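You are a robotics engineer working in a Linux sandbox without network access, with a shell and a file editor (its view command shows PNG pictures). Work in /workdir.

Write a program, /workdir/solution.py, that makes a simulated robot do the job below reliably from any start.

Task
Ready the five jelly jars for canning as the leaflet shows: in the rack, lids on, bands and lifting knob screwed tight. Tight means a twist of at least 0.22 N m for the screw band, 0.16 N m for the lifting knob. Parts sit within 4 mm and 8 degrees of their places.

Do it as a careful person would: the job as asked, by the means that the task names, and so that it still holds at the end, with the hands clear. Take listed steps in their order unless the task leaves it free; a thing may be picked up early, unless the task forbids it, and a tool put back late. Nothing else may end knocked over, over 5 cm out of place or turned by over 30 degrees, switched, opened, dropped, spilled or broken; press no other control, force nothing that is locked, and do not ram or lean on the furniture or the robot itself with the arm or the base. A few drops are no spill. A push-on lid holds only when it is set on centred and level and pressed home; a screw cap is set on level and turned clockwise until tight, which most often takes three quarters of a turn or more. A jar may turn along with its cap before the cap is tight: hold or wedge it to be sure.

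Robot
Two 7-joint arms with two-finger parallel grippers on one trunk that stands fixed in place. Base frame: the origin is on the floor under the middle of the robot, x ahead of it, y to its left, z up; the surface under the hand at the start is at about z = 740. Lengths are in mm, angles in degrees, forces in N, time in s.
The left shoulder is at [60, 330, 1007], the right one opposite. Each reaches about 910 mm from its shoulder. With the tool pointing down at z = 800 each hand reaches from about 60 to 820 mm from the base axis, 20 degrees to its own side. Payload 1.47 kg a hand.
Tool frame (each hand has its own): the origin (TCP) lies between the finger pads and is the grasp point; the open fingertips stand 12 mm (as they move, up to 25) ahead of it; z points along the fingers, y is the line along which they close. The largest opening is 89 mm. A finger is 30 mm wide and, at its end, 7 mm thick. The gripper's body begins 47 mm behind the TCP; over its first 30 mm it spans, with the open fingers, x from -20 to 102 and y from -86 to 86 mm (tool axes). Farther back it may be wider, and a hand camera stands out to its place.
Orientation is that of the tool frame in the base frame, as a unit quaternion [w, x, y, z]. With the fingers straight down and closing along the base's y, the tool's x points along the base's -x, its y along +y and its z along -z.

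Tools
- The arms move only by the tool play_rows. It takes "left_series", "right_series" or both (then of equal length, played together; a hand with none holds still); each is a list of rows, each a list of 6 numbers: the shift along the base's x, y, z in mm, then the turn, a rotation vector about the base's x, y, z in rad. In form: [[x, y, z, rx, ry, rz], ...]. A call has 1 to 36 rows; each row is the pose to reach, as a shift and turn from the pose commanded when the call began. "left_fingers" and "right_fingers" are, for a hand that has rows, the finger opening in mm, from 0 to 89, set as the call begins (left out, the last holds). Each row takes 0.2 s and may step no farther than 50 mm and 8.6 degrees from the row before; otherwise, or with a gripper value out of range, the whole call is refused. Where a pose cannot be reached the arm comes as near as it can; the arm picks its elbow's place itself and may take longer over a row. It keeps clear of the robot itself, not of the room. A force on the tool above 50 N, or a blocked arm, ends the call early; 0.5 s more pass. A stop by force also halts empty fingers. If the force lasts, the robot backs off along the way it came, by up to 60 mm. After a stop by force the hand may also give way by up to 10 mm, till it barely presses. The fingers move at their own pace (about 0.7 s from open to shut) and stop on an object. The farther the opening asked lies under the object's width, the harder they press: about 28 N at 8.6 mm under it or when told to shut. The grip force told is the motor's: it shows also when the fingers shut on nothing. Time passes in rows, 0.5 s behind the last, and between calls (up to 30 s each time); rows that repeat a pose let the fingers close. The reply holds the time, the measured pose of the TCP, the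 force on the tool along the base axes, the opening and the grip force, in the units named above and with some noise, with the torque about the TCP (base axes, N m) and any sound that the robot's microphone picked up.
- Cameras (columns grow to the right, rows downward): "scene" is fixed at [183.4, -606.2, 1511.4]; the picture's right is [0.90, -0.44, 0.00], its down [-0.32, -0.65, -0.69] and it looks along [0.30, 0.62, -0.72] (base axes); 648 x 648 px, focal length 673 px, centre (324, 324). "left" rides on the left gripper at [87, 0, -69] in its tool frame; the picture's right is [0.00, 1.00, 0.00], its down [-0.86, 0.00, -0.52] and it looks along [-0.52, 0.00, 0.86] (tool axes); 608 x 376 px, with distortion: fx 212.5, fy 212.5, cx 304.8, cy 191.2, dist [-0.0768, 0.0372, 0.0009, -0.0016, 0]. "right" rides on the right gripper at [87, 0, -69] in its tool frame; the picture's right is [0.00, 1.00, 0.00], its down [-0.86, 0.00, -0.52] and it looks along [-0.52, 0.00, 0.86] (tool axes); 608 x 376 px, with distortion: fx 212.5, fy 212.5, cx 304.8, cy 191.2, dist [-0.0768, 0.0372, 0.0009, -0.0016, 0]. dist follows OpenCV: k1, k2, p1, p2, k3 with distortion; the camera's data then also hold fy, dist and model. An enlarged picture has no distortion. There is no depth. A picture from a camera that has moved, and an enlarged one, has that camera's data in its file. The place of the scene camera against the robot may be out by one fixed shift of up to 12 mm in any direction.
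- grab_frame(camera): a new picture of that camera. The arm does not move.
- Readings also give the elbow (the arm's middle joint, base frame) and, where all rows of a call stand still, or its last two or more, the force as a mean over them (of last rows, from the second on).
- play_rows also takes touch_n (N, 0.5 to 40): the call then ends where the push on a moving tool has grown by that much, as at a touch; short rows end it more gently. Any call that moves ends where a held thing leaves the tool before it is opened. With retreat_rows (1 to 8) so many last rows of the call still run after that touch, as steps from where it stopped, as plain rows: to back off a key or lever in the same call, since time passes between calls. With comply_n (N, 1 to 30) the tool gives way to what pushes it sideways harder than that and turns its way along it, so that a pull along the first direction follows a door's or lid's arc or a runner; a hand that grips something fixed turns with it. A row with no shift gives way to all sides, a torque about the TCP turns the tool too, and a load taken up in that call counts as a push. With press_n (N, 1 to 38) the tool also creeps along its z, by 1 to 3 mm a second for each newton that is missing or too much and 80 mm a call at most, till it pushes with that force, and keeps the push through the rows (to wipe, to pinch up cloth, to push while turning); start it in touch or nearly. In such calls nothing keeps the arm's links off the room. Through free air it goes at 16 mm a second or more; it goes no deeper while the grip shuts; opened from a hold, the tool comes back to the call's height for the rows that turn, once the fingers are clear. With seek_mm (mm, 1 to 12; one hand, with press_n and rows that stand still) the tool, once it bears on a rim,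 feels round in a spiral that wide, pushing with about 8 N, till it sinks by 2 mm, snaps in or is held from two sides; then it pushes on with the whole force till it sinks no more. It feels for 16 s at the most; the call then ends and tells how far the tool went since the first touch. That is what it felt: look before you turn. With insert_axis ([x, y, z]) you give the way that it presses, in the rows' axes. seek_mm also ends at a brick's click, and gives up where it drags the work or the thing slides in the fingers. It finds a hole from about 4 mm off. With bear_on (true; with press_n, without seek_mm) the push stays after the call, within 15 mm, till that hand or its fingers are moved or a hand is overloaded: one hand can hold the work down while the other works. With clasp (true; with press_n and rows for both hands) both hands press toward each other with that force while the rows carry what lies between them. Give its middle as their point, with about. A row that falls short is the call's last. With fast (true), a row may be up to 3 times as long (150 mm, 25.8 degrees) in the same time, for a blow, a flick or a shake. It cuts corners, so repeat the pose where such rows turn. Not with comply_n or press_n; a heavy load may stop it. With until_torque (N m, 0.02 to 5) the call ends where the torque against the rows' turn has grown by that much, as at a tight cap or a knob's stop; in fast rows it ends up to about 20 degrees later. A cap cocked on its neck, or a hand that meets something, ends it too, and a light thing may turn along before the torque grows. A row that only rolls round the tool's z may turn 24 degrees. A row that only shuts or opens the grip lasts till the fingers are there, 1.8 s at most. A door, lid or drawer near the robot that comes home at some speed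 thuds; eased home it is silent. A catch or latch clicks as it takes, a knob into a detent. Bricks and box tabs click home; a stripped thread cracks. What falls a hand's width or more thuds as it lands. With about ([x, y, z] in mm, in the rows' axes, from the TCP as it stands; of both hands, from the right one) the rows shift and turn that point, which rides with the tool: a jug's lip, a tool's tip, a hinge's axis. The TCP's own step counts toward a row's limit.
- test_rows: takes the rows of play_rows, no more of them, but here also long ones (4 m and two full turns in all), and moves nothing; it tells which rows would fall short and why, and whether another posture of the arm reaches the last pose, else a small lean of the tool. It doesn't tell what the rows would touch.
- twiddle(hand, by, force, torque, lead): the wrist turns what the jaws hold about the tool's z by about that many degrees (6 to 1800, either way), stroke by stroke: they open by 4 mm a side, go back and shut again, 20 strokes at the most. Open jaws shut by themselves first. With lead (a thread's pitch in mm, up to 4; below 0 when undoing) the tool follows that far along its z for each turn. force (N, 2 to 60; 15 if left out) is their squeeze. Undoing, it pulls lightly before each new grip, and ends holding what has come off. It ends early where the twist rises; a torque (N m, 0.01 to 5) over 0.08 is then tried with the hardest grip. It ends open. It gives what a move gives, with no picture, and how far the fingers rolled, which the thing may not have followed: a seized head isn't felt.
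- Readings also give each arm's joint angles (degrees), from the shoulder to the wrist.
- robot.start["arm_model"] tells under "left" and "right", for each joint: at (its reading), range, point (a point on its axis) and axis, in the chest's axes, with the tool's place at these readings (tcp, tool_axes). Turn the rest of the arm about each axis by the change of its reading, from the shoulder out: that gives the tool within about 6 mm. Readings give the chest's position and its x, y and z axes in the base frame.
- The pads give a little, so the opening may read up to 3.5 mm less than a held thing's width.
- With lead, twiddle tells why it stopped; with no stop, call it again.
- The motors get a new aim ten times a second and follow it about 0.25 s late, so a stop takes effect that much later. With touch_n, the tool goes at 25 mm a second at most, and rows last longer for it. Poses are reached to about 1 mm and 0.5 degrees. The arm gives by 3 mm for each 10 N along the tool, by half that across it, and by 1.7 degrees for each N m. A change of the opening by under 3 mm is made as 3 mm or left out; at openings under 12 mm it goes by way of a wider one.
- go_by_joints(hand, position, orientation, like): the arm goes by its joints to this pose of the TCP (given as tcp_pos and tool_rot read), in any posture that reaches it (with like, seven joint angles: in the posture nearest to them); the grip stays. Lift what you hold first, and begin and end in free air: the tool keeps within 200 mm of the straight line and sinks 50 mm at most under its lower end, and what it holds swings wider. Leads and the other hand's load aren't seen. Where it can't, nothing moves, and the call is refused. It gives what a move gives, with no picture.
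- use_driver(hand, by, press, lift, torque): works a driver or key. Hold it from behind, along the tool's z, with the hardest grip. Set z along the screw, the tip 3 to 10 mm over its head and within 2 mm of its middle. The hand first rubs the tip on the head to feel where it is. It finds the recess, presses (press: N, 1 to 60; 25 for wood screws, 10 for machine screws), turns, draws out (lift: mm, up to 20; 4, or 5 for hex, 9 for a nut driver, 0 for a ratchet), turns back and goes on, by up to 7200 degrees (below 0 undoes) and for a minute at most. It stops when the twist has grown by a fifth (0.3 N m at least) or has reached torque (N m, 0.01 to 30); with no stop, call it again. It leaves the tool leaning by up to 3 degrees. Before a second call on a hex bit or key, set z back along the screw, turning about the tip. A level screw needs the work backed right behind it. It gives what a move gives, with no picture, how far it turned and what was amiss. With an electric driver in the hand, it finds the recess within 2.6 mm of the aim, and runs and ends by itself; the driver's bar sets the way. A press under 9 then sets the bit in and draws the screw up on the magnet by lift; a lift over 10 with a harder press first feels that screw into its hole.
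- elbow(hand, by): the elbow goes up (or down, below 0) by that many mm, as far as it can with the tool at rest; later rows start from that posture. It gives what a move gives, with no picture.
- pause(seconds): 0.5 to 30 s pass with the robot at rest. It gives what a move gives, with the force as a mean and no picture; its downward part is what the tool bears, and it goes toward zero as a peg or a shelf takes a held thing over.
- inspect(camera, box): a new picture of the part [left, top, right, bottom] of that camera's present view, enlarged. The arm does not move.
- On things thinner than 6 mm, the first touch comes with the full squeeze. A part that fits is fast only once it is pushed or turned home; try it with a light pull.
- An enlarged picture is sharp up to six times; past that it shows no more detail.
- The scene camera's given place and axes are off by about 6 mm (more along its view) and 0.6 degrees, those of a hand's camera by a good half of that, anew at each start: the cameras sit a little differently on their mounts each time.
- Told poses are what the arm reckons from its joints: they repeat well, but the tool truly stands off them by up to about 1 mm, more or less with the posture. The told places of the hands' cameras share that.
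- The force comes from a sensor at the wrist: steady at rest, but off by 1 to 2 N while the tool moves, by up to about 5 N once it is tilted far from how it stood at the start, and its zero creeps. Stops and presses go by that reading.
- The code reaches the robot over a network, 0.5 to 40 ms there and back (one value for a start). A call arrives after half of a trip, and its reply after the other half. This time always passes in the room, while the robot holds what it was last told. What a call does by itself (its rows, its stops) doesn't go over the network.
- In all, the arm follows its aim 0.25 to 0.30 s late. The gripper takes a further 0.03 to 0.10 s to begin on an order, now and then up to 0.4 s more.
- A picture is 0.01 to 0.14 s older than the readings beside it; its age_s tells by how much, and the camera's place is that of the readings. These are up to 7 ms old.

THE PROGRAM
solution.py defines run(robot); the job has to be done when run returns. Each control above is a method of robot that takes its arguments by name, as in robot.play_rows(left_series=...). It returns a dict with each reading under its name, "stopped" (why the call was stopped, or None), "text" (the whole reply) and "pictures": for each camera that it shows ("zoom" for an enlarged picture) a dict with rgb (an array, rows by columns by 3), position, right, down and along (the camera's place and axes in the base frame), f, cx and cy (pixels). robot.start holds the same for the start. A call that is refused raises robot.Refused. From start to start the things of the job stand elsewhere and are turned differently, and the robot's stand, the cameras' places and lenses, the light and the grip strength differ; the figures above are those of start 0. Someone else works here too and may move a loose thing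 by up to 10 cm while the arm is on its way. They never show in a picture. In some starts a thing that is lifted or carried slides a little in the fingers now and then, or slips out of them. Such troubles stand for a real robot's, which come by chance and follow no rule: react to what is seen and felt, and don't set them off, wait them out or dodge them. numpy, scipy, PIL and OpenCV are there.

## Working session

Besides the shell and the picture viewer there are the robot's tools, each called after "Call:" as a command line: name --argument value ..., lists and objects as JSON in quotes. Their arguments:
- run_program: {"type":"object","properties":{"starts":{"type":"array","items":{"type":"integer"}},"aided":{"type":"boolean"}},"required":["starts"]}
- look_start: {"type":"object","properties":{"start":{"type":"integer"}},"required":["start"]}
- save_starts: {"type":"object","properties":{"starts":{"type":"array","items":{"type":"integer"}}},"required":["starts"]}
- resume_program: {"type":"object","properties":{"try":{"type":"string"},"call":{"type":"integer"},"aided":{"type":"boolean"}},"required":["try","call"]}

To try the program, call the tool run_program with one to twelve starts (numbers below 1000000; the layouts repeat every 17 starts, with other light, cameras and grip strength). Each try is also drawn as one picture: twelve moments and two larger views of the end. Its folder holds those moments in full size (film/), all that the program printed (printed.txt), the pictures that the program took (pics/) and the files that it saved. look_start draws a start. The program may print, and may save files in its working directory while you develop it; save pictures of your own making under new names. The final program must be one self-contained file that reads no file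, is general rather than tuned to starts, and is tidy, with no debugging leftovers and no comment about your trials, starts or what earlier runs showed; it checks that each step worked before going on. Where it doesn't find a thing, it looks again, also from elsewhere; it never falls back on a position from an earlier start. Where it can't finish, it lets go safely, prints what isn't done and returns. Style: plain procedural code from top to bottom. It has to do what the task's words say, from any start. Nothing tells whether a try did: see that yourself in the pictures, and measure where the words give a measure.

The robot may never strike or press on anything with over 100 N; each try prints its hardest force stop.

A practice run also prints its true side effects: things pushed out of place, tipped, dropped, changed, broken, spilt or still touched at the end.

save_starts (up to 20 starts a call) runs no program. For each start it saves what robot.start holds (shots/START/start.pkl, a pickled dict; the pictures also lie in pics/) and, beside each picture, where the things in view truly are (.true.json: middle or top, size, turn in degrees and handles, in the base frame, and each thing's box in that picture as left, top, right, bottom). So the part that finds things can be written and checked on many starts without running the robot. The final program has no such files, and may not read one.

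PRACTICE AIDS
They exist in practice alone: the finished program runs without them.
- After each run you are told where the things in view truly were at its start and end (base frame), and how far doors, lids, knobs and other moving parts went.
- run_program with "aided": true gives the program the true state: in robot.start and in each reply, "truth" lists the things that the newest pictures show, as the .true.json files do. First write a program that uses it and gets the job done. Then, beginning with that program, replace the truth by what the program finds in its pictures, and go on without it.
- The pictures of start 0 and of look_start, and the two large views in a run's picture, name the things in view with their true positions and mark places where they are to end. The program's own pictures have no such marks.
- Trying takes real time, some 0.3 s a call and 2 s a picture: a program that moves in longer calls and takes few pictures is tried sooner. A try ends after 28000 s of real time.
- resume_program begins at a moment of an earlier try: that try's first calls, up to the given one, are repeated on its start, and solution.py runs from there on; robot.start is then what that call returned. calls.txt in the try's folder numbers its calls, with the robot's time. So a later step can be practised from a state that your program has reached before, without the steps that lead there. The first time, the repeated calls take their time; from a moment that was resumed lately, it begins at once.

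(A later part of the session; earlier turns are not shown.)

View /workdir/runs/050_start86/film.png

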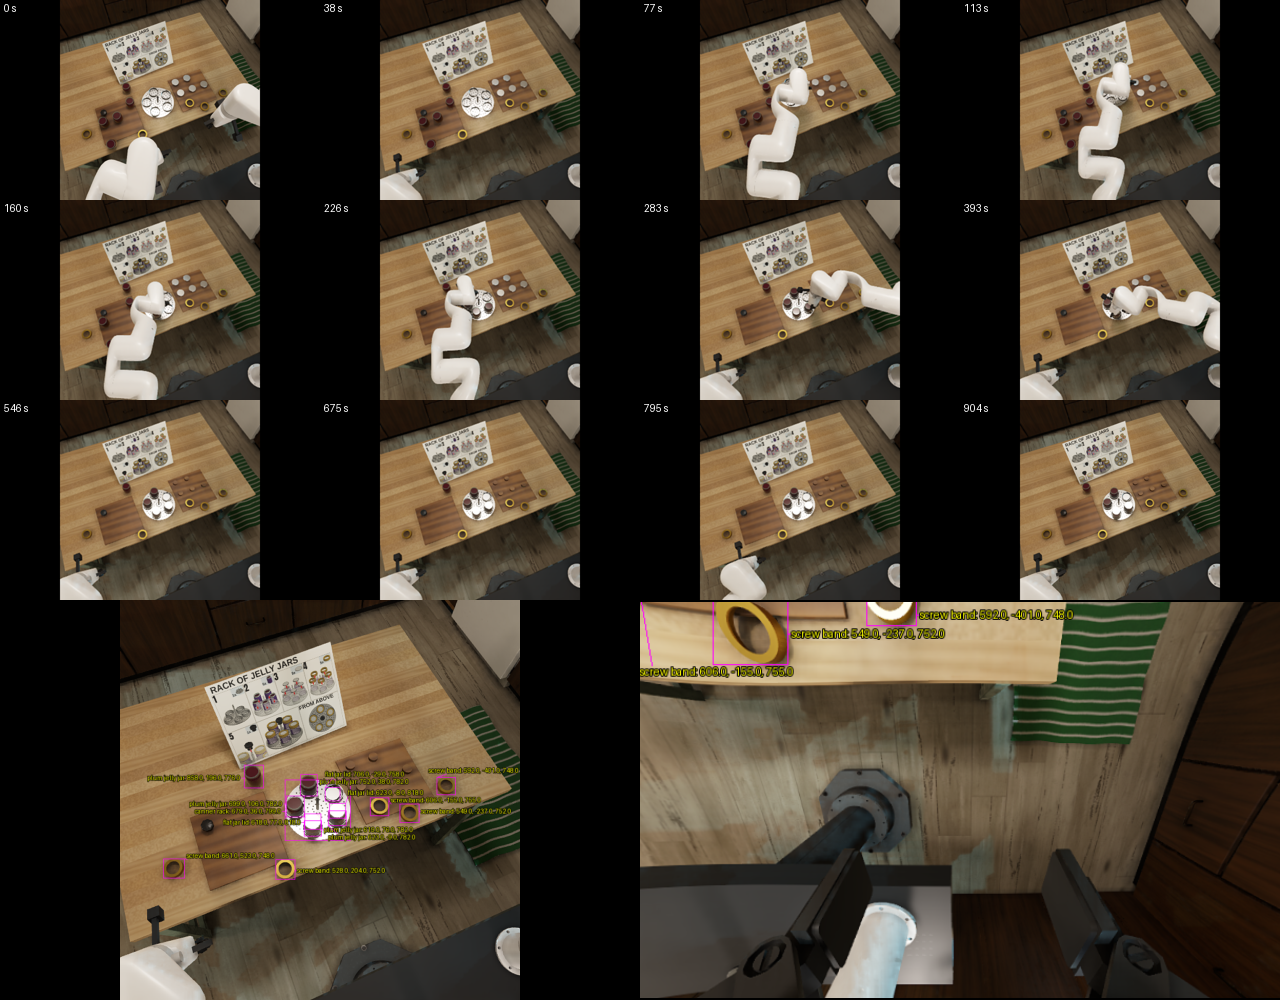

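```bash
cd /workdir; wc -l src/*.py; cat src/a_head.py src/b_cam.py src/c_rack.py
```

```text
   89 src/a_head.py
   76 src/b_cam.py
   82 src/c_rack.py
   86 src/d_spot.py
  129 src/e_rims.py
   76 src/f_knob.py
  202 src/g_move.py
  169 src/h_plan.py
  165 src/i_find.py
  216 src/j_carry.py
  118 src/k_right.py
  233 src/l_screw.py
   84 src/y_run.py
 1725 total
"""Readies five jelly jars for canning: jars into the rack, lids on, bands and knob screwed tight.

Lengths are in mm and angles in degrees, in the robot's base frame. A part's pose is the middle of
its top face and its upward axis.
"""
import contextlib
import functools
import itertools

import cv2
import numpy as np
from scipy import ndimage
from scipy.optimize import least_squares, linear_sum_assignment
from scipy.spatial.transform import Rotation

SIDE = {"left": 1, "right": -1}
UP = np.array([0.0, 0.0, 1.0])

TABLE_MIDDLE, TABLE_HALF = (620.0, 40.0), (340.0, 680.0)  # the part of the room that is searched

# The rack, with heights above the table.
PLATE, CUP_TOP, POST_TOP = 6.0, 28.0, 119.0
PLATE_RADIUS, CUP_CIRCLE = 108.0, 73.0
HOLE_RINGS = [(16.58, 10), (33.28, 15), (54.08, 25), (72.86, 30), (91.62, 40)]
HOLES = np.concatenate([-r * np.exp(2j * np.pi * np.arange(n) / n) for r, n in HOLE_RINGS])

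# The parts: width and height, and how high their tops stand above the table when they are
# laid out on a board or peg, when they are set in their places, and when they are screwed home.
SIZE = {"jar": (55.0, 72.0), "lid": (50.0, 5.0), "band": (58.0, 15.0), "knob": (40.0, 35.5)}
LAID_OUT = {"jar": 79.0, "lid": 26.0, "band": 22.0, "knob": 42.5}
PLACED = {"jar": 78.0, "lid": 80.0, "band": 88.0, "knob": 149.5}
SCREWED = {"band": 83.0, "knob": 140.5}
LAYERS = ["jar", "lid", "band"]
KNOB_HEAD = 24.0  # the height that an upturned knob counts as having: its head without the stem

now = {}          # the newest readings
cameras = {}      # per hand: its camera, and how that sits on it
world = {"table": 740.0, "hand": "left", "rack turned": False, "knob on": False}
loose = []        # the parts that still lie about
held = {}         # the part in the fingers, with its pose in the tool frame
stands = []       # the tops of the pegs that lids were taken from
vain_looks = []   # the places where a close look found no part, each with the tool's turn
filled = [0] * 5  # per cup: how many of the layers it holds
tight = set()     # the cups whose bands are tight, and "knob" once that is


class Trouble(Exception):
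    """A step did not work."""


# ---------------------------------------------------------------- geometry

def turned(axis, degrees):
    return Rotation.from_rotvec(np.radians(degrees) * np.asarray(axis, float)).as_matrix()


def unit(vector):
    return np.asarray(vector, float) / np.linalg.norm(vector)


def towards(degrees):
    return np.array([np.cos(np.radians(degrees)), np.sin(np.radians(degrees)), 0.0])


def bearing(vector):
    return float(np.degrees(np.arctan2(vector[1], vector[0])))


def apart(a, b):
    """The level distance between two points."""
    return float(np.hypot(a[0] - b[0], a[1] - b[1]))


def at_height(point, z):
    return np.array([point[0], point[1], z], float)


def angle_between(a, b):
    return float(np.degrees(np.arccos(np.clip(np.dot(a, b), -1, 1))))


def nearest_angle(angle, to, period=360):
    return (angle - to + period / 2) % period - period / 2 + to


def tipping(a, b):
    """The shortest turn that takes direction a to direction b."""
    normal = np.cross(a, b)
    return turned(normal / (np.linalg.norm(normal) + 1e-12), angle_between(a, b))


# ---------------------------------------------------------------- cameras

def camera_pose(view, mount=None):
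    shift, twist = cameras[view["hand"]]["mount"] if mount is None else mount
    return view["tcp"] + view["tool"] @ shift, view["axes"] @ Rotation.from_rotvec(twist).as_matrix()


def project(view, points, mount=None):
    origin, axes = camera_pose(view, mount)
    local = (points - origin) @ axes
    return view["middle"] + view["f"] * local[..., :2] / np.maximum(local[..., 2:], 1.0)


def sample(image, pixels):
    pixels = pixels.astype(np.float32)
    return cv2.remap(image, pixels[..., 0], pixels[..., 1], cv2.INTER_LINEAR, borderMode=cv2.BORDER_REPLICATE)


def visible(view, points):
    """Which points lie in the picture and are not hidden by the hand that carries the camera."""
    pixels = project(view, points)
    height, width = view["rgb"].shape[:2]
    seen = ((pixels > 1) & (pixels < [width - 2, height - 2])).all(-1)
    eye = cameras[view["hand"]]["mount"][0]
    ray = (points - view["tcp"]) @ view["tool"] - eye
    tip = finger_reach(view["gap"]) + 2
    for face in (16.0, 0.0, -16.0):
        share = (face - eye[0]) / np.minimum(ray[..., 0], -1e-6)
        y, z = np.abs(eye[1] + share * ray[..., 1]), eye[2] + share * ray[..., 2]
        inner = view["gap"] / 2 - 1.5
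        finger = (z < tip) & (y > inner) & (y < inner + 20 + 0.6 * (tip - z))
        seen &= ~((share < 1) & (finger | (z < -42)))
    return seen


def finger_reach(gap):
    """How far the fingertips stand ahead of the TCP at this opening."""
    return float(np.interp(gap, [0, 20, 40, 50, 58, 66, 75, 89], [24.1, 25, 24.1, 22.8, 21.3, 19.6, 17.1, 12.2]))


def level_grid(middle, half, step):
    xs, ys = (middle[k] + np.arange(-half[k], half[k] + step / 2, step) for k in (0, 1))
    return np.stack(np.broadcast_arrays(xs[:, None], ys[None, :], float(middle[2])), -1)


def offsets(radius, step):
    """A square of complex offsets that holds a circle of this radius."""
    line = np.arange(-np.ceil(radius / step), np.ceil(radius / step) + 1) * step
    return line[:, None] + 1j * line[None, :]


def spread(image, kernel):
    return cv2.filter2D(image.astype(np.float32), -1, kernel.astype(np.float32), borderType=cv2.BORDER_CONSTANT)


def mean_over(image, inner, outer, step):
    distance = np.abs(offsets(outer, step))
    kernel = (distance >= inner) & (distance <= outer)
    return spread(image, kernel / kernel.sum())


def edge_field(flat, seen):
    """Edge directions as doubled angles, of length near 1 on clear edges, whichever side is brighter."""
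    logs = cv2.GaussianBlur(np.log(flat + 25), (0, 0), 0.7)
    slope = (np.gradient(logs, axis=0) + 1j * np.gradient(logs, axis=1))
    return (slope ** 2).sum(-1) / ((np.abs(slope) ** 2).sum(-1) + 0.05 ** 2) * seen


def roundness(field, radius, step):
    """For each place, how well the edges form a circle of this radius about it (1 at best)."""
    offset = offsets(radius + 2 * step, step)
    weight = np.exp(-0.5 * ((np.abs(offset) - radius) / (0.6 * step)) ** 2)
    kernel = weight / weight.sum() * np.exp(2j * np.angle(offset))
    return spread(field.real, kernel.real) + spread(field.imag, kernel.imag)


# ---------------------------------------------------------------- seeing the rack

def rack_point(height, cup=None):
    """The point at this height above the table on the rack's axis, or on that of one of its cups."""
    x, y, _, angle = world["rack"]
    middle = np.array([x, y, world["table"] + height])
    return middle if cup is None else middle + CUP_CIRCLE * towards(angle + 72 * cup)


def hole_points(rack):
    x, y, z, angle = rack
    places = x + 1j * y + HOLES * np.exp(1j * np.radians(angle))
    return np.stack([places.real, places.imag, np.full(len(places), z)], -1)


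def spot_rack(views, middle, half):
    """The rough middle of the rack: a grey disc with a round edge. None if no view shows one."""
    step = 3.0
    grid = level_grid(at_height(middle, world["table"] + PLATE), half, step)
    maps = []
    for view in views:
        flat, seen = sample(view["rgb"], project(view, grid)), visible(view, grid)
        rim = ndimage.maximum_filter(roundness(edge_field(flat, seen), PLATE_RADIUS, step), 3)
        grey = (flat[..., 2] + 5 > 0.72 * (flat[..., 0] + 5)) & seen
        maps.append(np.maximum(rim, 0) * mean_over(grey, 0, 100, step))
    score = ndimage.gaussian_filter(np.sum(maps, 0), 1)
    return grid[np.unravel_index(score.argmax(), score.shape)] if score.max() > 0.1 else None


def match_holes(view, middle):
    """Pairs the dark dots near this point with the plate's holes: pixels, hole numbers and rack pose."""
    step, z = 0.5, world["table"] + PLATE
    grid = level_grid(at_height(middle, z), (120, 120), step)
    grey = cv2.GaussianBlur(sample(view["rgb"], project(view, grid)).mean(-1), (0, 0), 1.0)
    dark = cv2.morphologyEx(grey, cv2.MORPH_BLACKHAT, cv2.getStructuringElement(cv2.MORPH_ELLIPSE, (19, 19)))
    dark = dark / (grey + dark + 5) * visible(view, grid)
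    labels, _ = ndimage.label((dark > 0.1) & (dark > 0.5 * ndimage.maximum_filter(dark, 11)))
    dots = []
    for number, box in enumerate(ndimage.find_objects(labels), 1):
        blob = labels[box] == number
        if 8 <= min(blob.shape) and max(blob.shape) <= 14 and blob.mean() > 0.66 and np.ptp(blob.shape) <= 2:
            row, column = ndimage.center_of_mass(blob * dark[box])
            dots.append(grid[box[0].start, box[1].start] + step * np.array([row, column, 0]))
    if len(dots) < 15:
        return None
    dots = np.array(dots)
    places = dots[:, 0] + 1j * dots[:, 1]
    centres = middle[0] + 1j * middle[1] + offsets(16, 1.0).ravel()
    radii = np.array([radius for radius, _ in HOLE_RINGS])
    distances = np.abs(places[None] - centres[:, None])[..., None]
    votes = {scale: np.exp(-0.5 * ((distances - scale * radii) ** 2).min(-1)).sum(1)
             for scale in np.arange(0.95, 1.051, 0.0125)}
    scale = max(votes, key=lambda s: votes[s].max())
    centre = centres[votes[scale].argmax()]
    spins = scale * np.exp(1j * np.radians(np.arange(-36, 36, 0.5)))
    misses = np.abs(places[None, :, None] - centre - spins[:, None, None] * HOLES).min(-1)
    spin = spins[np.exp(-0.25 * misses ** 2).sum(1).argmax()]
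    for limit in (2.5, 2.0, 1.5):
        misses = np.abs(places[:, None] - centre - spin * HOLES)
        good = misses.min(1) < limit
        if good.sum() < max(15, 0.6 * len(dots)):
            return None
        numbers = misses.argmin(1)[good]
        spin, centre = np.polyfit(HOLES[numbers], places[good], 1)
    return project(view, dots[good]), numbers, np.array([centre.real, centre.imag, z, np.degrees(np.angle(spin))])


def fit_mount(sightings):
    """Fits a camera's mount and the rack's pose to the holes seen from several sides."""
    shift, twist = cameras[sightings[0][0]["hand"]]["mount"]
    first = sightings[0][1][2]
    fifths = [round((first[3] - match[2][3]) / 72) for _, match in sightings]

    def misses(q):
        return np.concatenate([
            project(view, hole_points(q[6:] - [0, 0, 0, 72 * fifth])[numbers], (q[:3], q[3:6])) - pixels
            for (view, (pixels, numbers, _)), fifth in zip(sightings, fifths)]).ravel()

    fit = least_squares(misses, np.r_[shift, twist, first], loss="soft_l1", f_scale=0.5, x_scale="jac")
    return (fit.x[:3], fit.x[3:6]), fit.x[6:], float(np.sqrt(np.mean(fit.fun ** 2)))
```

```bash
cd /workdir; cat src/j_carry.py; cat runs/050_start86/printed.txt | head -60
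```

```text
# ---------------------------------------------------------------- picking and placing

def gripped(hand, kind):
    """Whether the fingers have closed on something as wide as this kind of part."""
    return abs(now[hand + "_finger_gap"] - SIZE[kind][0] + 1) < 3.5


def holding(hand):
    return bool(held) and now[hand + "_finger_gap"] > GRIP[held["kind"]][2] + 2.5


def check_grip(hand):
    if not holding(hand):
        raise Trouble(f"the {held['kind']} has slipped out")


def note_held(hand, top, axis):
    """Notes how a part with this pose sits in the fingers, which centre it between them."""
    position, rotation = pose(hand)
    held.update(top=(top - position) @ rotation * [1, 0, 1], axis=unit(axis @ rotation * [1, 0, 1]))


def hover(robot, hand, part, lean):
    """Measures a part from a hand's width above it."""
    _, position, rotation = pick_stance(hand, part, lean)
    travel(robot, hand, position + 80 * UP, rotation, fingers=89)
    examine(robot, hand, part)


def close_in(robot, hand, part, position, way_out):
    """Feels its way to the grip point and closes the fingers on the part."""
    kind, rotation = part["kind"], pose(hand)[1]
    if lies_flat(kind, part["top"]):
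        if not feel(robot, hand, position - 12 * way_out, step=2, force=3):
            raise Trouble(f"the fingers did not come down beside the {kind}")
        set_fingers(robot, hand, GRIP[kind][2], press_n=3)
        part["top"] = part["top"] + pose(hand)[0] - position
    else:
        if feel(robot, hand, position, step=4, force=5):
            if np.linalg.norm(pose(hand)[0] - position) > 4:
                raise Trouble(f"the fingers met something beside the {kind}")
            move(robot, hand, (pose(hand)[0] + 3 * way_out, rotation))
        set_fingers(robot, hand, GRIP[kind][2])
    if not gripped(hand, kind):
        raise Trouble(f"the fingers missed the {kind}")


def pick(robot, hand, part, lean):
    """Takes a measured part and lifts it, unless a last look shows that it has been moved."""
    kind = part["kind"]
    _, position, rotation = pick_stance(hand, part, lean)
    part["avoid"].append(rotation)
    before, way_out = part["top"], part["axis"] if part["axis"][2] > 0.9 else UP
    height = GRIP[kind][1] + (14 if part["axis"][2] > 0.9 else 28)
    above = position + (height + 8) * way_out
    if apart(pose(hand)[0], position) < 40:
        move(robot, hand, (above + 30 * UP, rotation), (above, rotation), fingers=89)
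    else:
        travel(robot, hand, above, rotation, fingers=89)
    if not (kind == "jar" and toppled(part)):  # a toppled jar can be measured only from high above
        if not examine(robot, hand, part) or np.linalg.norm(part["top"] - before) > 10:
            return False
    position = position + part["top"] - before
    move(robot, hand, (position + height * way_out, rotation), fingers=opening_for(kind))
    part["exact"] = False
    close_in(robot, hand, part, position, way_out)
    forget(part)
    held.update(kind=kind, part=part, home=(part["top"], part["axis"], rotation))
    note_held(hand, part["top"], part["axis"])
    if kind == "lid" and not lies_flat(kind, part["top"]) and cup_under(part) is None:
        stands.append(part["top"] - SIZE[kind][1] * UP)
    move(robot, hand, (pose(hand)[0] + 20 * UP, rotation), step=10)
    return True


def see_held(robot, hand):
    """Measures how the part sits in the fingers, where it may have slid or swivelled."""
    check_grip(hand)
    shape, (position, rotation) = held["part"]["shape"], pose(hand)
    top, axis = position + rotation @ held["top"], rotation @ held["axis"]
    view = look(robot, hand, top, 45)
    tilts = (0, -6, 6) if shape == "lid" else (0, -6, 6, -12, 12, -18, 18)
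    axes = [turned(rotation[:, 1], tilt) @ axis for tilt in tilts]
    rises = range(-28, 5, 4) if shape == "jar" else range(-9, 4, 3)
    if found := measure(shape, view, top, 12, axes, rises, SURE[shape] - 0.05):
        held.update(top=(found[0] - position) @ rotation, axis=found[1] @ rotation)


def carrying(top, rotation, axis=UP):
    """The tool pose, turned much like this, that holds the part with this top and axis."""
    rotation = tipping(rotation @ held["axis"], axis) @ rotation
    return top - rotation @ held["top"], rotation


def find_place(robot, hand, cup, lean):
    """Where the held part's top is to go, seen from close by, and the tool's turn for putting it there."""
    kind, layer = held["kind"], filled[cup]
    for turn in (0, 30, -30):
        place = rack_point(PLACED[kind], cup)
        rotation = stance(hand, kind, place, UP, lean, obstacles(None, cup))[2]
        if rotation is None:
            raise Trouble("the cup is out of reach")
        if layer == 0:
            travel(robot, hand, *viewpoint(hand, rack_point(PLATE), rotation, safe_height(kind), 10))
            if sight_rack(robot, hand) and apart(rack_point(0, cup), place) < 10:
                return rack_point(PLACED[kind], cup), rotation
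        else:
            below = rack_point(PLACED[LAYERS[layer - 1]], cup)
            travel(robot, hand, *viewpoint(hand, below, turned(UP, turn) @ rotation, safe_height(kind), 19))
            if found := measure(LAYERS[layer - 1], look(robot, hand, below, 50), below, 6):
                return at_height(found[0], place[2]), rotation
        check_grip(hand)
        find_rack(robot, hand)
    raise Trouble(f"the place for the {kind} can't be seen")


def let_go(robot, hand):
    set_fingers(robot, hand, opening_for(held["kind"]))
    held.clear()
    position, rotation = pose(hand)
    move(robot, hand, (position + 35 * UP, rotation), step=12)


def set_down(robot, hand, top, axis, rotation):
    """Lowers the held part till it rests with about this top and axis, where it counts as loose again."""
    travel(robot, hand, *carrying(top + 30 * UP, rotation, axis))
    feel(robot, hand, carrying(top - 14 * UP, rotation, axis)[0])
    check_grip(hand)
    loose.append({**held["part"], "top": top, "axis": axis, "exact": False})
    let_go(robot, hand)


def check_cup(robot, hand, cup, layer, place, rotation):
    """Notes whether a cup holds this layer at this place. A part that sits badly counts as loose again."""
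    kind = LAYERS[layer]
    filled[cup], askew = layer, []
    for turn in (0, 40):
        travel(robot, hand, *viewpoint(hand, place, turned(UP, turn) @ rotation, safe_height(), 36), fingers=89)
        view = look(robot, hand, place, 55)
        for search in ((12,), (15, axes_around(UP, 7, 14), (0, 5, 10, 22), SURE[kind])):
            found = measure(kind, view, place, *search)
            if found and np.linalg.norm((found[0] - place) * [1, 1, 0.7]) < 2.5 and angle_between(found[1], UP) < 5:
                filled[cup] = layer + 1
                return
        askew.append(found)
    if all(askew) and apart(askew[0][0], askew[1][0]) < 4:
        note_part(kind, *askew[0], exact=True)


def put(robot, hand, cup, lean):
    """Sets the held part in its cup, or on what is in it."""
    kind = held["kind"]
    gap, leeway = {"jar": (28.0, 3.5), "lid": (11.0, 7.0), "band": (14.0, 4.0)}[kind]
    for _ in range(3):
        place, rotation = find_place(robot, hand, cup, lean)
        see_held(robot, hand)
        travel(robot, hand, *carrying(place + (gap + 12) * UP, rotation))
        see_held(robot, hand)
        for _ in range(2):
            move(robot, hand, carrying(place + gap * UP, rotation))
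        seat = carrying(place, rotation)[0]
        feel(robot, hand, seat - 4 * UP, step=2.5 if kind == "jar" else 1.5, force=5)
        check_grip(hand)
        if pose(hand)[0][2] < seat[2] + leeway:
            let_go(robot, hand)
            return check_cup(robot, hand, cup, filled[cup], place, rotation)
    raise Trouble(f"the {kind} does not go into its place")


def centre_lid(robot, part):
    """Pushes a lid that lies askew on its jar to the middle: the fingers close crosswise on the neck, then on it."""
    hand, cup = near_hand(), cup_under(part)
    place, things = rack_point(PLACED["lid"], cup), obstacles(part, cup)
    opening = min(89, opening_for("lid") + 4 + 2 * apart(part["top"], place))
    take_turn(robot, hand)
    for up, way in itertools.product((0.0, 4.5), (45, -45)):
        closing = towards(outward(hand, place) + way)
        stances = [stance(hand, "lid", place, UP, lean, things, closing=closing) for lean in LEANS]
        _, position, rotation = min(stances, key=lambda each: each[0])
        if position is None:
            raise Trouble("the lid is out of reach")
        travel(robot, hand, position + 20 * UP, rotation, fingers=opening)
        if feel(robot, hand, position + up * UP, step=3):
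            raise Trouble("the fingers met something beside the lid")
        set_fingers(robot, hand, GRIP["lid"][2])
        set_fingers(robot, hand, opening)
    forget(part)
    check_cup(robot, hand, cup, LAYERS.index("lid"), place, rotation)


def review_rack(robot, hand, layer):
    """Sees anew where the rack stands and which of its cups hold this layer."""
    take_turn(robot, hand)
    find_rack(robot, hand)
    loose[:] = [part for part in loose if cup_under(part) is None]
    for cup in range(5):
        place = rack_point(PLACED[LAYERS[layer]], cup)
        check_cup(robot, hand, cup, layer, place, attitude(outward(hand, place), 15))


def recover(robot):
    """After a mishap: sets a held part back where it was, lets go, and takes the hands away."""
    first = world["hand"]
    if holding(first):
        with contextlib.suppress(Trouble):
            set_down(robot, first, *held["home"])
    if holding(first):
        feel(robot, first, at_height(pose(first)[0], world["table"]), step=4)
    held.clear()
    for hand in (first, other(first)):
        if now[hand + "_finger_gap"] < 62:
            set_fingers(robot, hand, 68)
        with contextlib.suppress(Trouble):
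            park(robot, hand)
Mishap: the rack does not slide.
Mishap: no lid is found.
Mishap: no lid is found.
Mishap: no lid is found.
Mishap: no lid is found.
Mishap: no lid is found.
Not done: 3 lids to put in place, 5 bands to put in place, 5 bands to tighten, 1 knob to screw tight.
```

```bash
cd /workdir; cat src/l_screw.py src/y_run.py
```

```text
# ---------------------------------------------------------------- screwing

# Per kind: the turn of a stroke and of one of its rows, the push in N, and the twist in N m to reach.
SCREW = {"band": (96.0, 4.0, 4.0, 0.37), "knob": (260.0, 12.0, 10.0, 0.33)}


def twist(robot, hand, degrees, step, **options):
    """Turns the tool clockwise where it stands; tells whether something stopped it."""
    count = max(1, int(np.ceil(abs(degrees) / step)))
    rows = [[0, 0, 0, 0, 0, -np.radians(degrees) * min(row / count, 1)] for row in range(1, count + 3)]
    return call(robot.play_rows, **{hand + "_series": rows}, **options)["stopped"]


def torque(hand):
    return now[hand + "_torque"][2]


def screw_home(robot, hand, kind, position, yaw):
    """Turns the band or knob at this grip point tight, in strokes about this yaw, and lets go of it."""
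    stroke, step, press, wanted_twist = SCREW[kind]
    for _ in range(14):
        set_fingers(robot, hand, SIZE[kind][0] + 10)
        idle = [torque(hand)]
        twist(robot, hand, heading(hand, *pose(hand)) - yaw - stroke / 2, 20)
        idle.append(torque(hand))
        move(robot, hand, (position, attitude(yaw + stroke / 2)))
        zero = np.mean(idle + [torque(hand)])
        set_fingers(robot, hand, 0)
        if not gripped(hand, kind):
            raise Trouble(f"the fingers missed the {kind}")
        stopped = twist(robot, hand, stroke, step, press_n=press, until_torque=0.12)
        twists = [torque(hand) - zero]
        for creep in range(18):  # far enough for fingers that slide on a corner to come to lie on a flat
            if max(twists) < 0.1 and not (stopped and creep < 5):
                break
            twist(robot, hand, 1.5 if twists[-1] < wanted_twist else 0.2, step, press_n=press)
            twists.append(torque(hand) - zero)
            if twists[-1] > wanted_twist:
                set_fingers(robot, hand, SIZE[kind][0] + 10)
                return
    raise Trouble(f"the {kind} does not get tight")


# ---------------------------------------------------------------- tightening the bands

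def grip_post(robot, hand, yaw):
    """Takes the rack's post between the fingers, upright if the arm reaches so."""
    point = rack_point(POST_TOP - 14)
    for lean in range(0, 41, 5):
        rotation = attitude(yaw if lean == 0 else outward(hand, point), lean)
        position = point - 12 * rotation[:, 2]
        if spare_reach(hand, at_height(position, world["table"] + safe_height()), rotation) > 0:
            break
    travel(robot, hand, position + 32 * UP, rotation, fingers=36)
    if feel(robot, hand, position, step=5, force=5) or not 5 < set_fingers(robot, hand, 0) < 13:
        raise Trouble("the fingers missed the post")


def slide_needed(hand):
    """The shift that brings the rack to where this hand can work on it with an upright tool."""
    middle = rack_point(safe_height("knob"))
    goal = np.clip(middle, [470, -190, 0], [740, 190, 2000])
    while spare_reach(hand, goal, attitude(0)) < 4:
        goal[0] -= 1
    return goal - middle


def draw_rack_near(robot):
    """Slides the rack by its post if it stands too far off or too near."""
    hand = near_hand()
    take_turn(robot, hand)
    find_rack(robot, hand)
    shift = slide_needed(hand)
    if np.linalg.norm(shift) > 3:
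        grip_post(robot, hand, 0)
        position, rotation = pose(hand)
        move(robot, hand, (position + shift, rotation), step=4)
        set_fingers(robot, hand, 36)
        world["rack"][:2] += shift[:2]
        find_rack(robot, hand)
        if np.linalg.norm(slide_needed(hand)) > 10:
            raise Trouble("the rack does not slide")


def holding_pose(angle, back=0.0, up=0.0):
    """The nearly level pose that holds the jar at this bearing from the post by its body, or short of that."""
    return rack_point(49.5 + up) + CUP_CIRCLE * towards(angle) - [15 + back, 0, 0], attitude(0, 77)


def cup_angle(cup):
    return nearest_angle(world["rack"][3] + 72 * cup, 180)


def bring_holder(robot, holder, angle):
    """Takes the holding hand to a little short of the jar at this bearing."""
    if not sideways(holder):
        park(robot, other(holder))
        go_by_joints(robot, holder, *holding_pose(angle, 80, 150), [20, 52, 45, 120, -130, 93, 145])
    move(robot, holder, holding_pose(angle, 62), fingers=72, step=20)


def turn_rack(robot, hand, holder, cup, end):
    """One hand holds the post as a pivot while the other takes a cup's jar round to this bearing, and keeps it."""
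    start = cup_angle(cup)
    grip_post(robot, hand, (start - end) / 2)
    move(robot, holder, holding_pose(start, 50))
    if feel(robot, holder, holding_pose(start)[0], step=5, force=6):
        raise Trouble("the fingers met something beside the jar")
    set_fingers(robot, holder, GRIP["jar"][2])
    if not gripped(holder, "jar"):
        raise Trouble("the fingers missed the jar")
    position, rotation = pose(hand)
    for angles, up in ((np.r_[start, np.linspace(start, end, int(abs(end - start) / 4) + 2)], 2.0), ([end] * 3, 2.0)):
        if play(robot, {hand: [(position, turned(UP, angle - start) @ rotation) for angle in angles],
                        holder: [holding_pose(angle, up=up) for angle in angles]}):
            raise Trouble("the rack does not turn")
    world["rack"][3] += end - start
    world["rack turned"] = True
    set_fingers(robot, hand, 36)
    move(robot, holder, holding_pose(end))


def see_band(robot, hand, top):
    """The pose of the band near this point, seen from straight above it."""
    for turn in (0, 25, -25):
        travel(robot, hand, top + 70 * UP, attitude(turn), fingers=89)
        if found := measure("band", look(robot, hand, top, 50), top, 6, [UP], (-5, 0, 5)):
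            return found
    raise Trouble("the band can't be seen")


def tighten_one(robot):
    """Turns the next jar to where one hand can hold it while the other screws its band tight.

    The first jar too is fetched from the far side, so that the rack goes once round and ends as it stood.
    """
    if not sideways(other(world["hand"])):
        draw_rack_near(robot)
    hand, holder = world["hand"], other(world["hand"])
    end = 180 - 36 * SIDE[hand]
    facing = sorted((cup for cup in range(5) if abs(cup_angle(cup) - 180) < 50), key=lambda c: abs(cup_angle(c) - end))
    cup = next((cup for cup in facing if cup not in tight and world["rack turned"]), facing[-1])
    bring_holder(robot, holder, cup_angle(cup))
    before = rack_point(0, cup)
    find_rack(robot, hand)
    if apart(rack_point(0, cup), before) > 15:
        raise Trouble("the rack has been moved")
    turn_rack(robot, hand, holder, cup, end)
    if cup not in tight:
        top, _ = see_band(robot, hand, rack_point(PLACED["band"], cup))
        position = at_height(top, world["table"] + SCREWED["band"] + 11)
        move(robot, hand, (position + 35 * UP, attitude(48)), fingers=SIZE["band"][0] + 10)
        if feel(robot, hand, position, step=4, force=5):
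            raise Trouble("the fingers met something beside the band")
        screw_home(robot, hand, "band", position, 0)
        after, axis = see_band(robot, hand, at_height(top, world["table"] + SCREWED["band"]))
        if after[2] > max(world["table"] + SCREWED["band"] + 2.5, top[2] - 3.5) or angle_between(axis, UP) > 5:
            raise Trouble("a band has jammed before it was down")
        tight.add(cup)
    set_fingers(robot, holder, 72)
    move(robot, holder, holding_pose(end, 62), step=15)


# ---------------------------------------------------------------- the knob

def ready_knob(robot):
    """Sees to it that the knob stands upright, measured, handy and out of the way; gives it and the hand for it."""
    for _ in range(10):
        search_table(robot, "knob")
        part = known("knob")[0]
        upright = part["exact"] and level(part) and not upturned(part)
        if upright and (len(tight) == 5 or not in_holders_way(part["top"])):
            hand, cost = knob_hand(part, part["top"])
            if cost < np.inf:
                return part, hand
        set_right(robot, part)
    raise Trouble("the knob can't be made ready")


def start_knob(robot, hand, yaw):
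    """Sets the held knob on the post and gives it a first stroke."""
    stroke, step, press, _ = SCREW["knob"]
    top, rotation = rack_point(PLACED["knob"]), attitude(yaw + stroke / 2)
    travel(robot, hand, *carrying(top + 16 * UP, rotation))
    move(robot, hand, carrying(top + 14 * UP, rotation))
    seat = carrying(top, rotation)[0]
    touched = feel(robot, hand, seat - 3 * UP, step=1.5, force=3)
    check_grip(hand)
    if not touched:
        raise Trouble("the knob does not meet the post")
    held.clear()
    world["knob on"] = True
    twist(robot, hand, 10, 2, press_n=6)
    if pose(hand)[0][2] > seat[2] + 2.5:
        call(robot.play_rows, **{hand + "_series": [[0.0] * 6] * 3}, press_n=8, seek_mm=6)
    if twist(robot, hand, stroke - 10, step, press_n=press, until_torque=0.2):
        twist(robot, hand, heading(hand, *pose(hand)) - yaw - stroke / 2 - 15, step)
        raise Trouble("the knob binds on its thread")


def see_knob_on_post(robot, hand):
    """The top of the knob as it sits on the post."""
    found = circle_knob(robot, hand, rack_point(SCREWED["knob"] - 14))
    if not found or apart(found[0], rack_point(0)) > 6:
        raise Trouble("the knob is not seen on the post")
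    return found[0]


def fit_knob(robot):
    """Takes the knob to the post, unless it is on already, and screws it tight."""
    if not world["knob on"]:
        part, hand = ready_knob(robot)
        take_turn(robot, hand)
        if not pick(robot, hand, part, 0):
            return
        find_rack(robot, hand)
        start_knob(robot, hand, outward(hand, rack_point(0)))
    else:
        hand = world["hand"]
        take_stock("knob", survey(robot), TABLE_MIDDLE, TABLE_HALF)
        if known("knob") and look_over(robot, known("knob")[0]):
            world["knob on"] = False
            return
        take_turn(robot, hand)
        find_rack(robot, hand)
        travel(robot, hand, see_knob_on_post(robot, hand) + 4 * UP, attitude(0), fingers=70)
    position = at_height(pose(hand)[0], world["table"] + SCREWED["knob"] + 4)
    screw_home(robot, hand, "knob", position, outward(hand, rack_point(0)))
    if see_knob_on_post(robot, hand)[2] > world["table"] + SCREWED["knob"] + 4:
        raise Trouble("the knob does not sit down on the post")
    tight.add("knob")


# ---------------------------------------------------------------- the job

MOST_STEPS = 200
MOST_SETBACKS = 5  # mishaps without any progress between them


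def take_in_scene(robot):
    """Finds the rack, calibrates both cameras on it, and notes where the leaflet and the parts are."""
    for aside in (0, 70, -70):
        views = survey(robot, aside)
        middle = spot_rack(views, TABLE_MIDDLE, TABLE_HALF)
        if middle is not None:
            break
    else:
        raise Trouble("the rack is not found")
    world["rack"] = np.r_[middle, 0.0]
    world["leaflet"] = spot_leaflet(views)
    for hand in SIDE:
        calibrate(robot, hand)
    for kind in SIZE:
        take_stock(kind, views, TABLE_MIDDLE, TABLE_HALF)


def bring_one(robot, kind):
    """Brings a part of this kind to a cup, or first takes a close look at it or sets it right."""
    if np.linalg.norm(slide_needed(near_hand())) > 10:
        draw_rack_near(robot)
    search_table(robot, kind)
    for part in known(kind):
        if kind == "lid" and cup_under(part) is not None:
            return centre_lid(robot, part)
    choice = choose(kind)
    if choice is None:
        return set_right(robot, known(kind)[0])
    part, cup, hand, lean = choice
    take_turn(robot, hand)
    if not part["exact"]:
        hover(robot, hand, part, lean)
    elif pick(robot, hand, part, lean):
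        put(robot, hand, cup, lean)


def work_left():
    jobs = [(f"{kind}s to put in place", wanted(kind)) for kind in LAYERS]
    jobs += [("bands to tighten", len(set(range(5)) - tight)), ("knob to screw tight", int("knob" not in tight))]
    return ", ".join(f"{count} {job}" for job, count in jobs if count)


def next_step(robot):
    """Does the next thing in the leaflet's order."""
    if min(filled) < len(LAYERS):
        bring_one(robot, LAYERS[min(filled)])
    elif len(tight) < 5:
        if not tight:
            ready_knob(robot)
        tighten_one(robot)
    else:
        fit_knob(robot)


def run(robot):
    now.update(robot.start)
    note_cameras(robot.start)
    setbacks, unsure = [], False
    for _ in range(MOST_STEPS):
        try:
            if not loose and not any(filled):
                take_in_scene(robot)
            elif unsure and min(filled) < len(LAYERS):
                review_rack(robot, near_hand(), min(filled))
            else:
                next_step(robot)
            unsure = False
        except Trouble as trouble:
            print(f"Mishap: {trouble}.")
            recover(robot)
            setbacks.append(work_left())
            unsure = True
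        if not work_left() or setbacks.count(work_left()) >= MOST_SETBACKS:
            break
    recover(robot)
    print(f"Not done: {work_left()}." if work_left() else "Done.")
```

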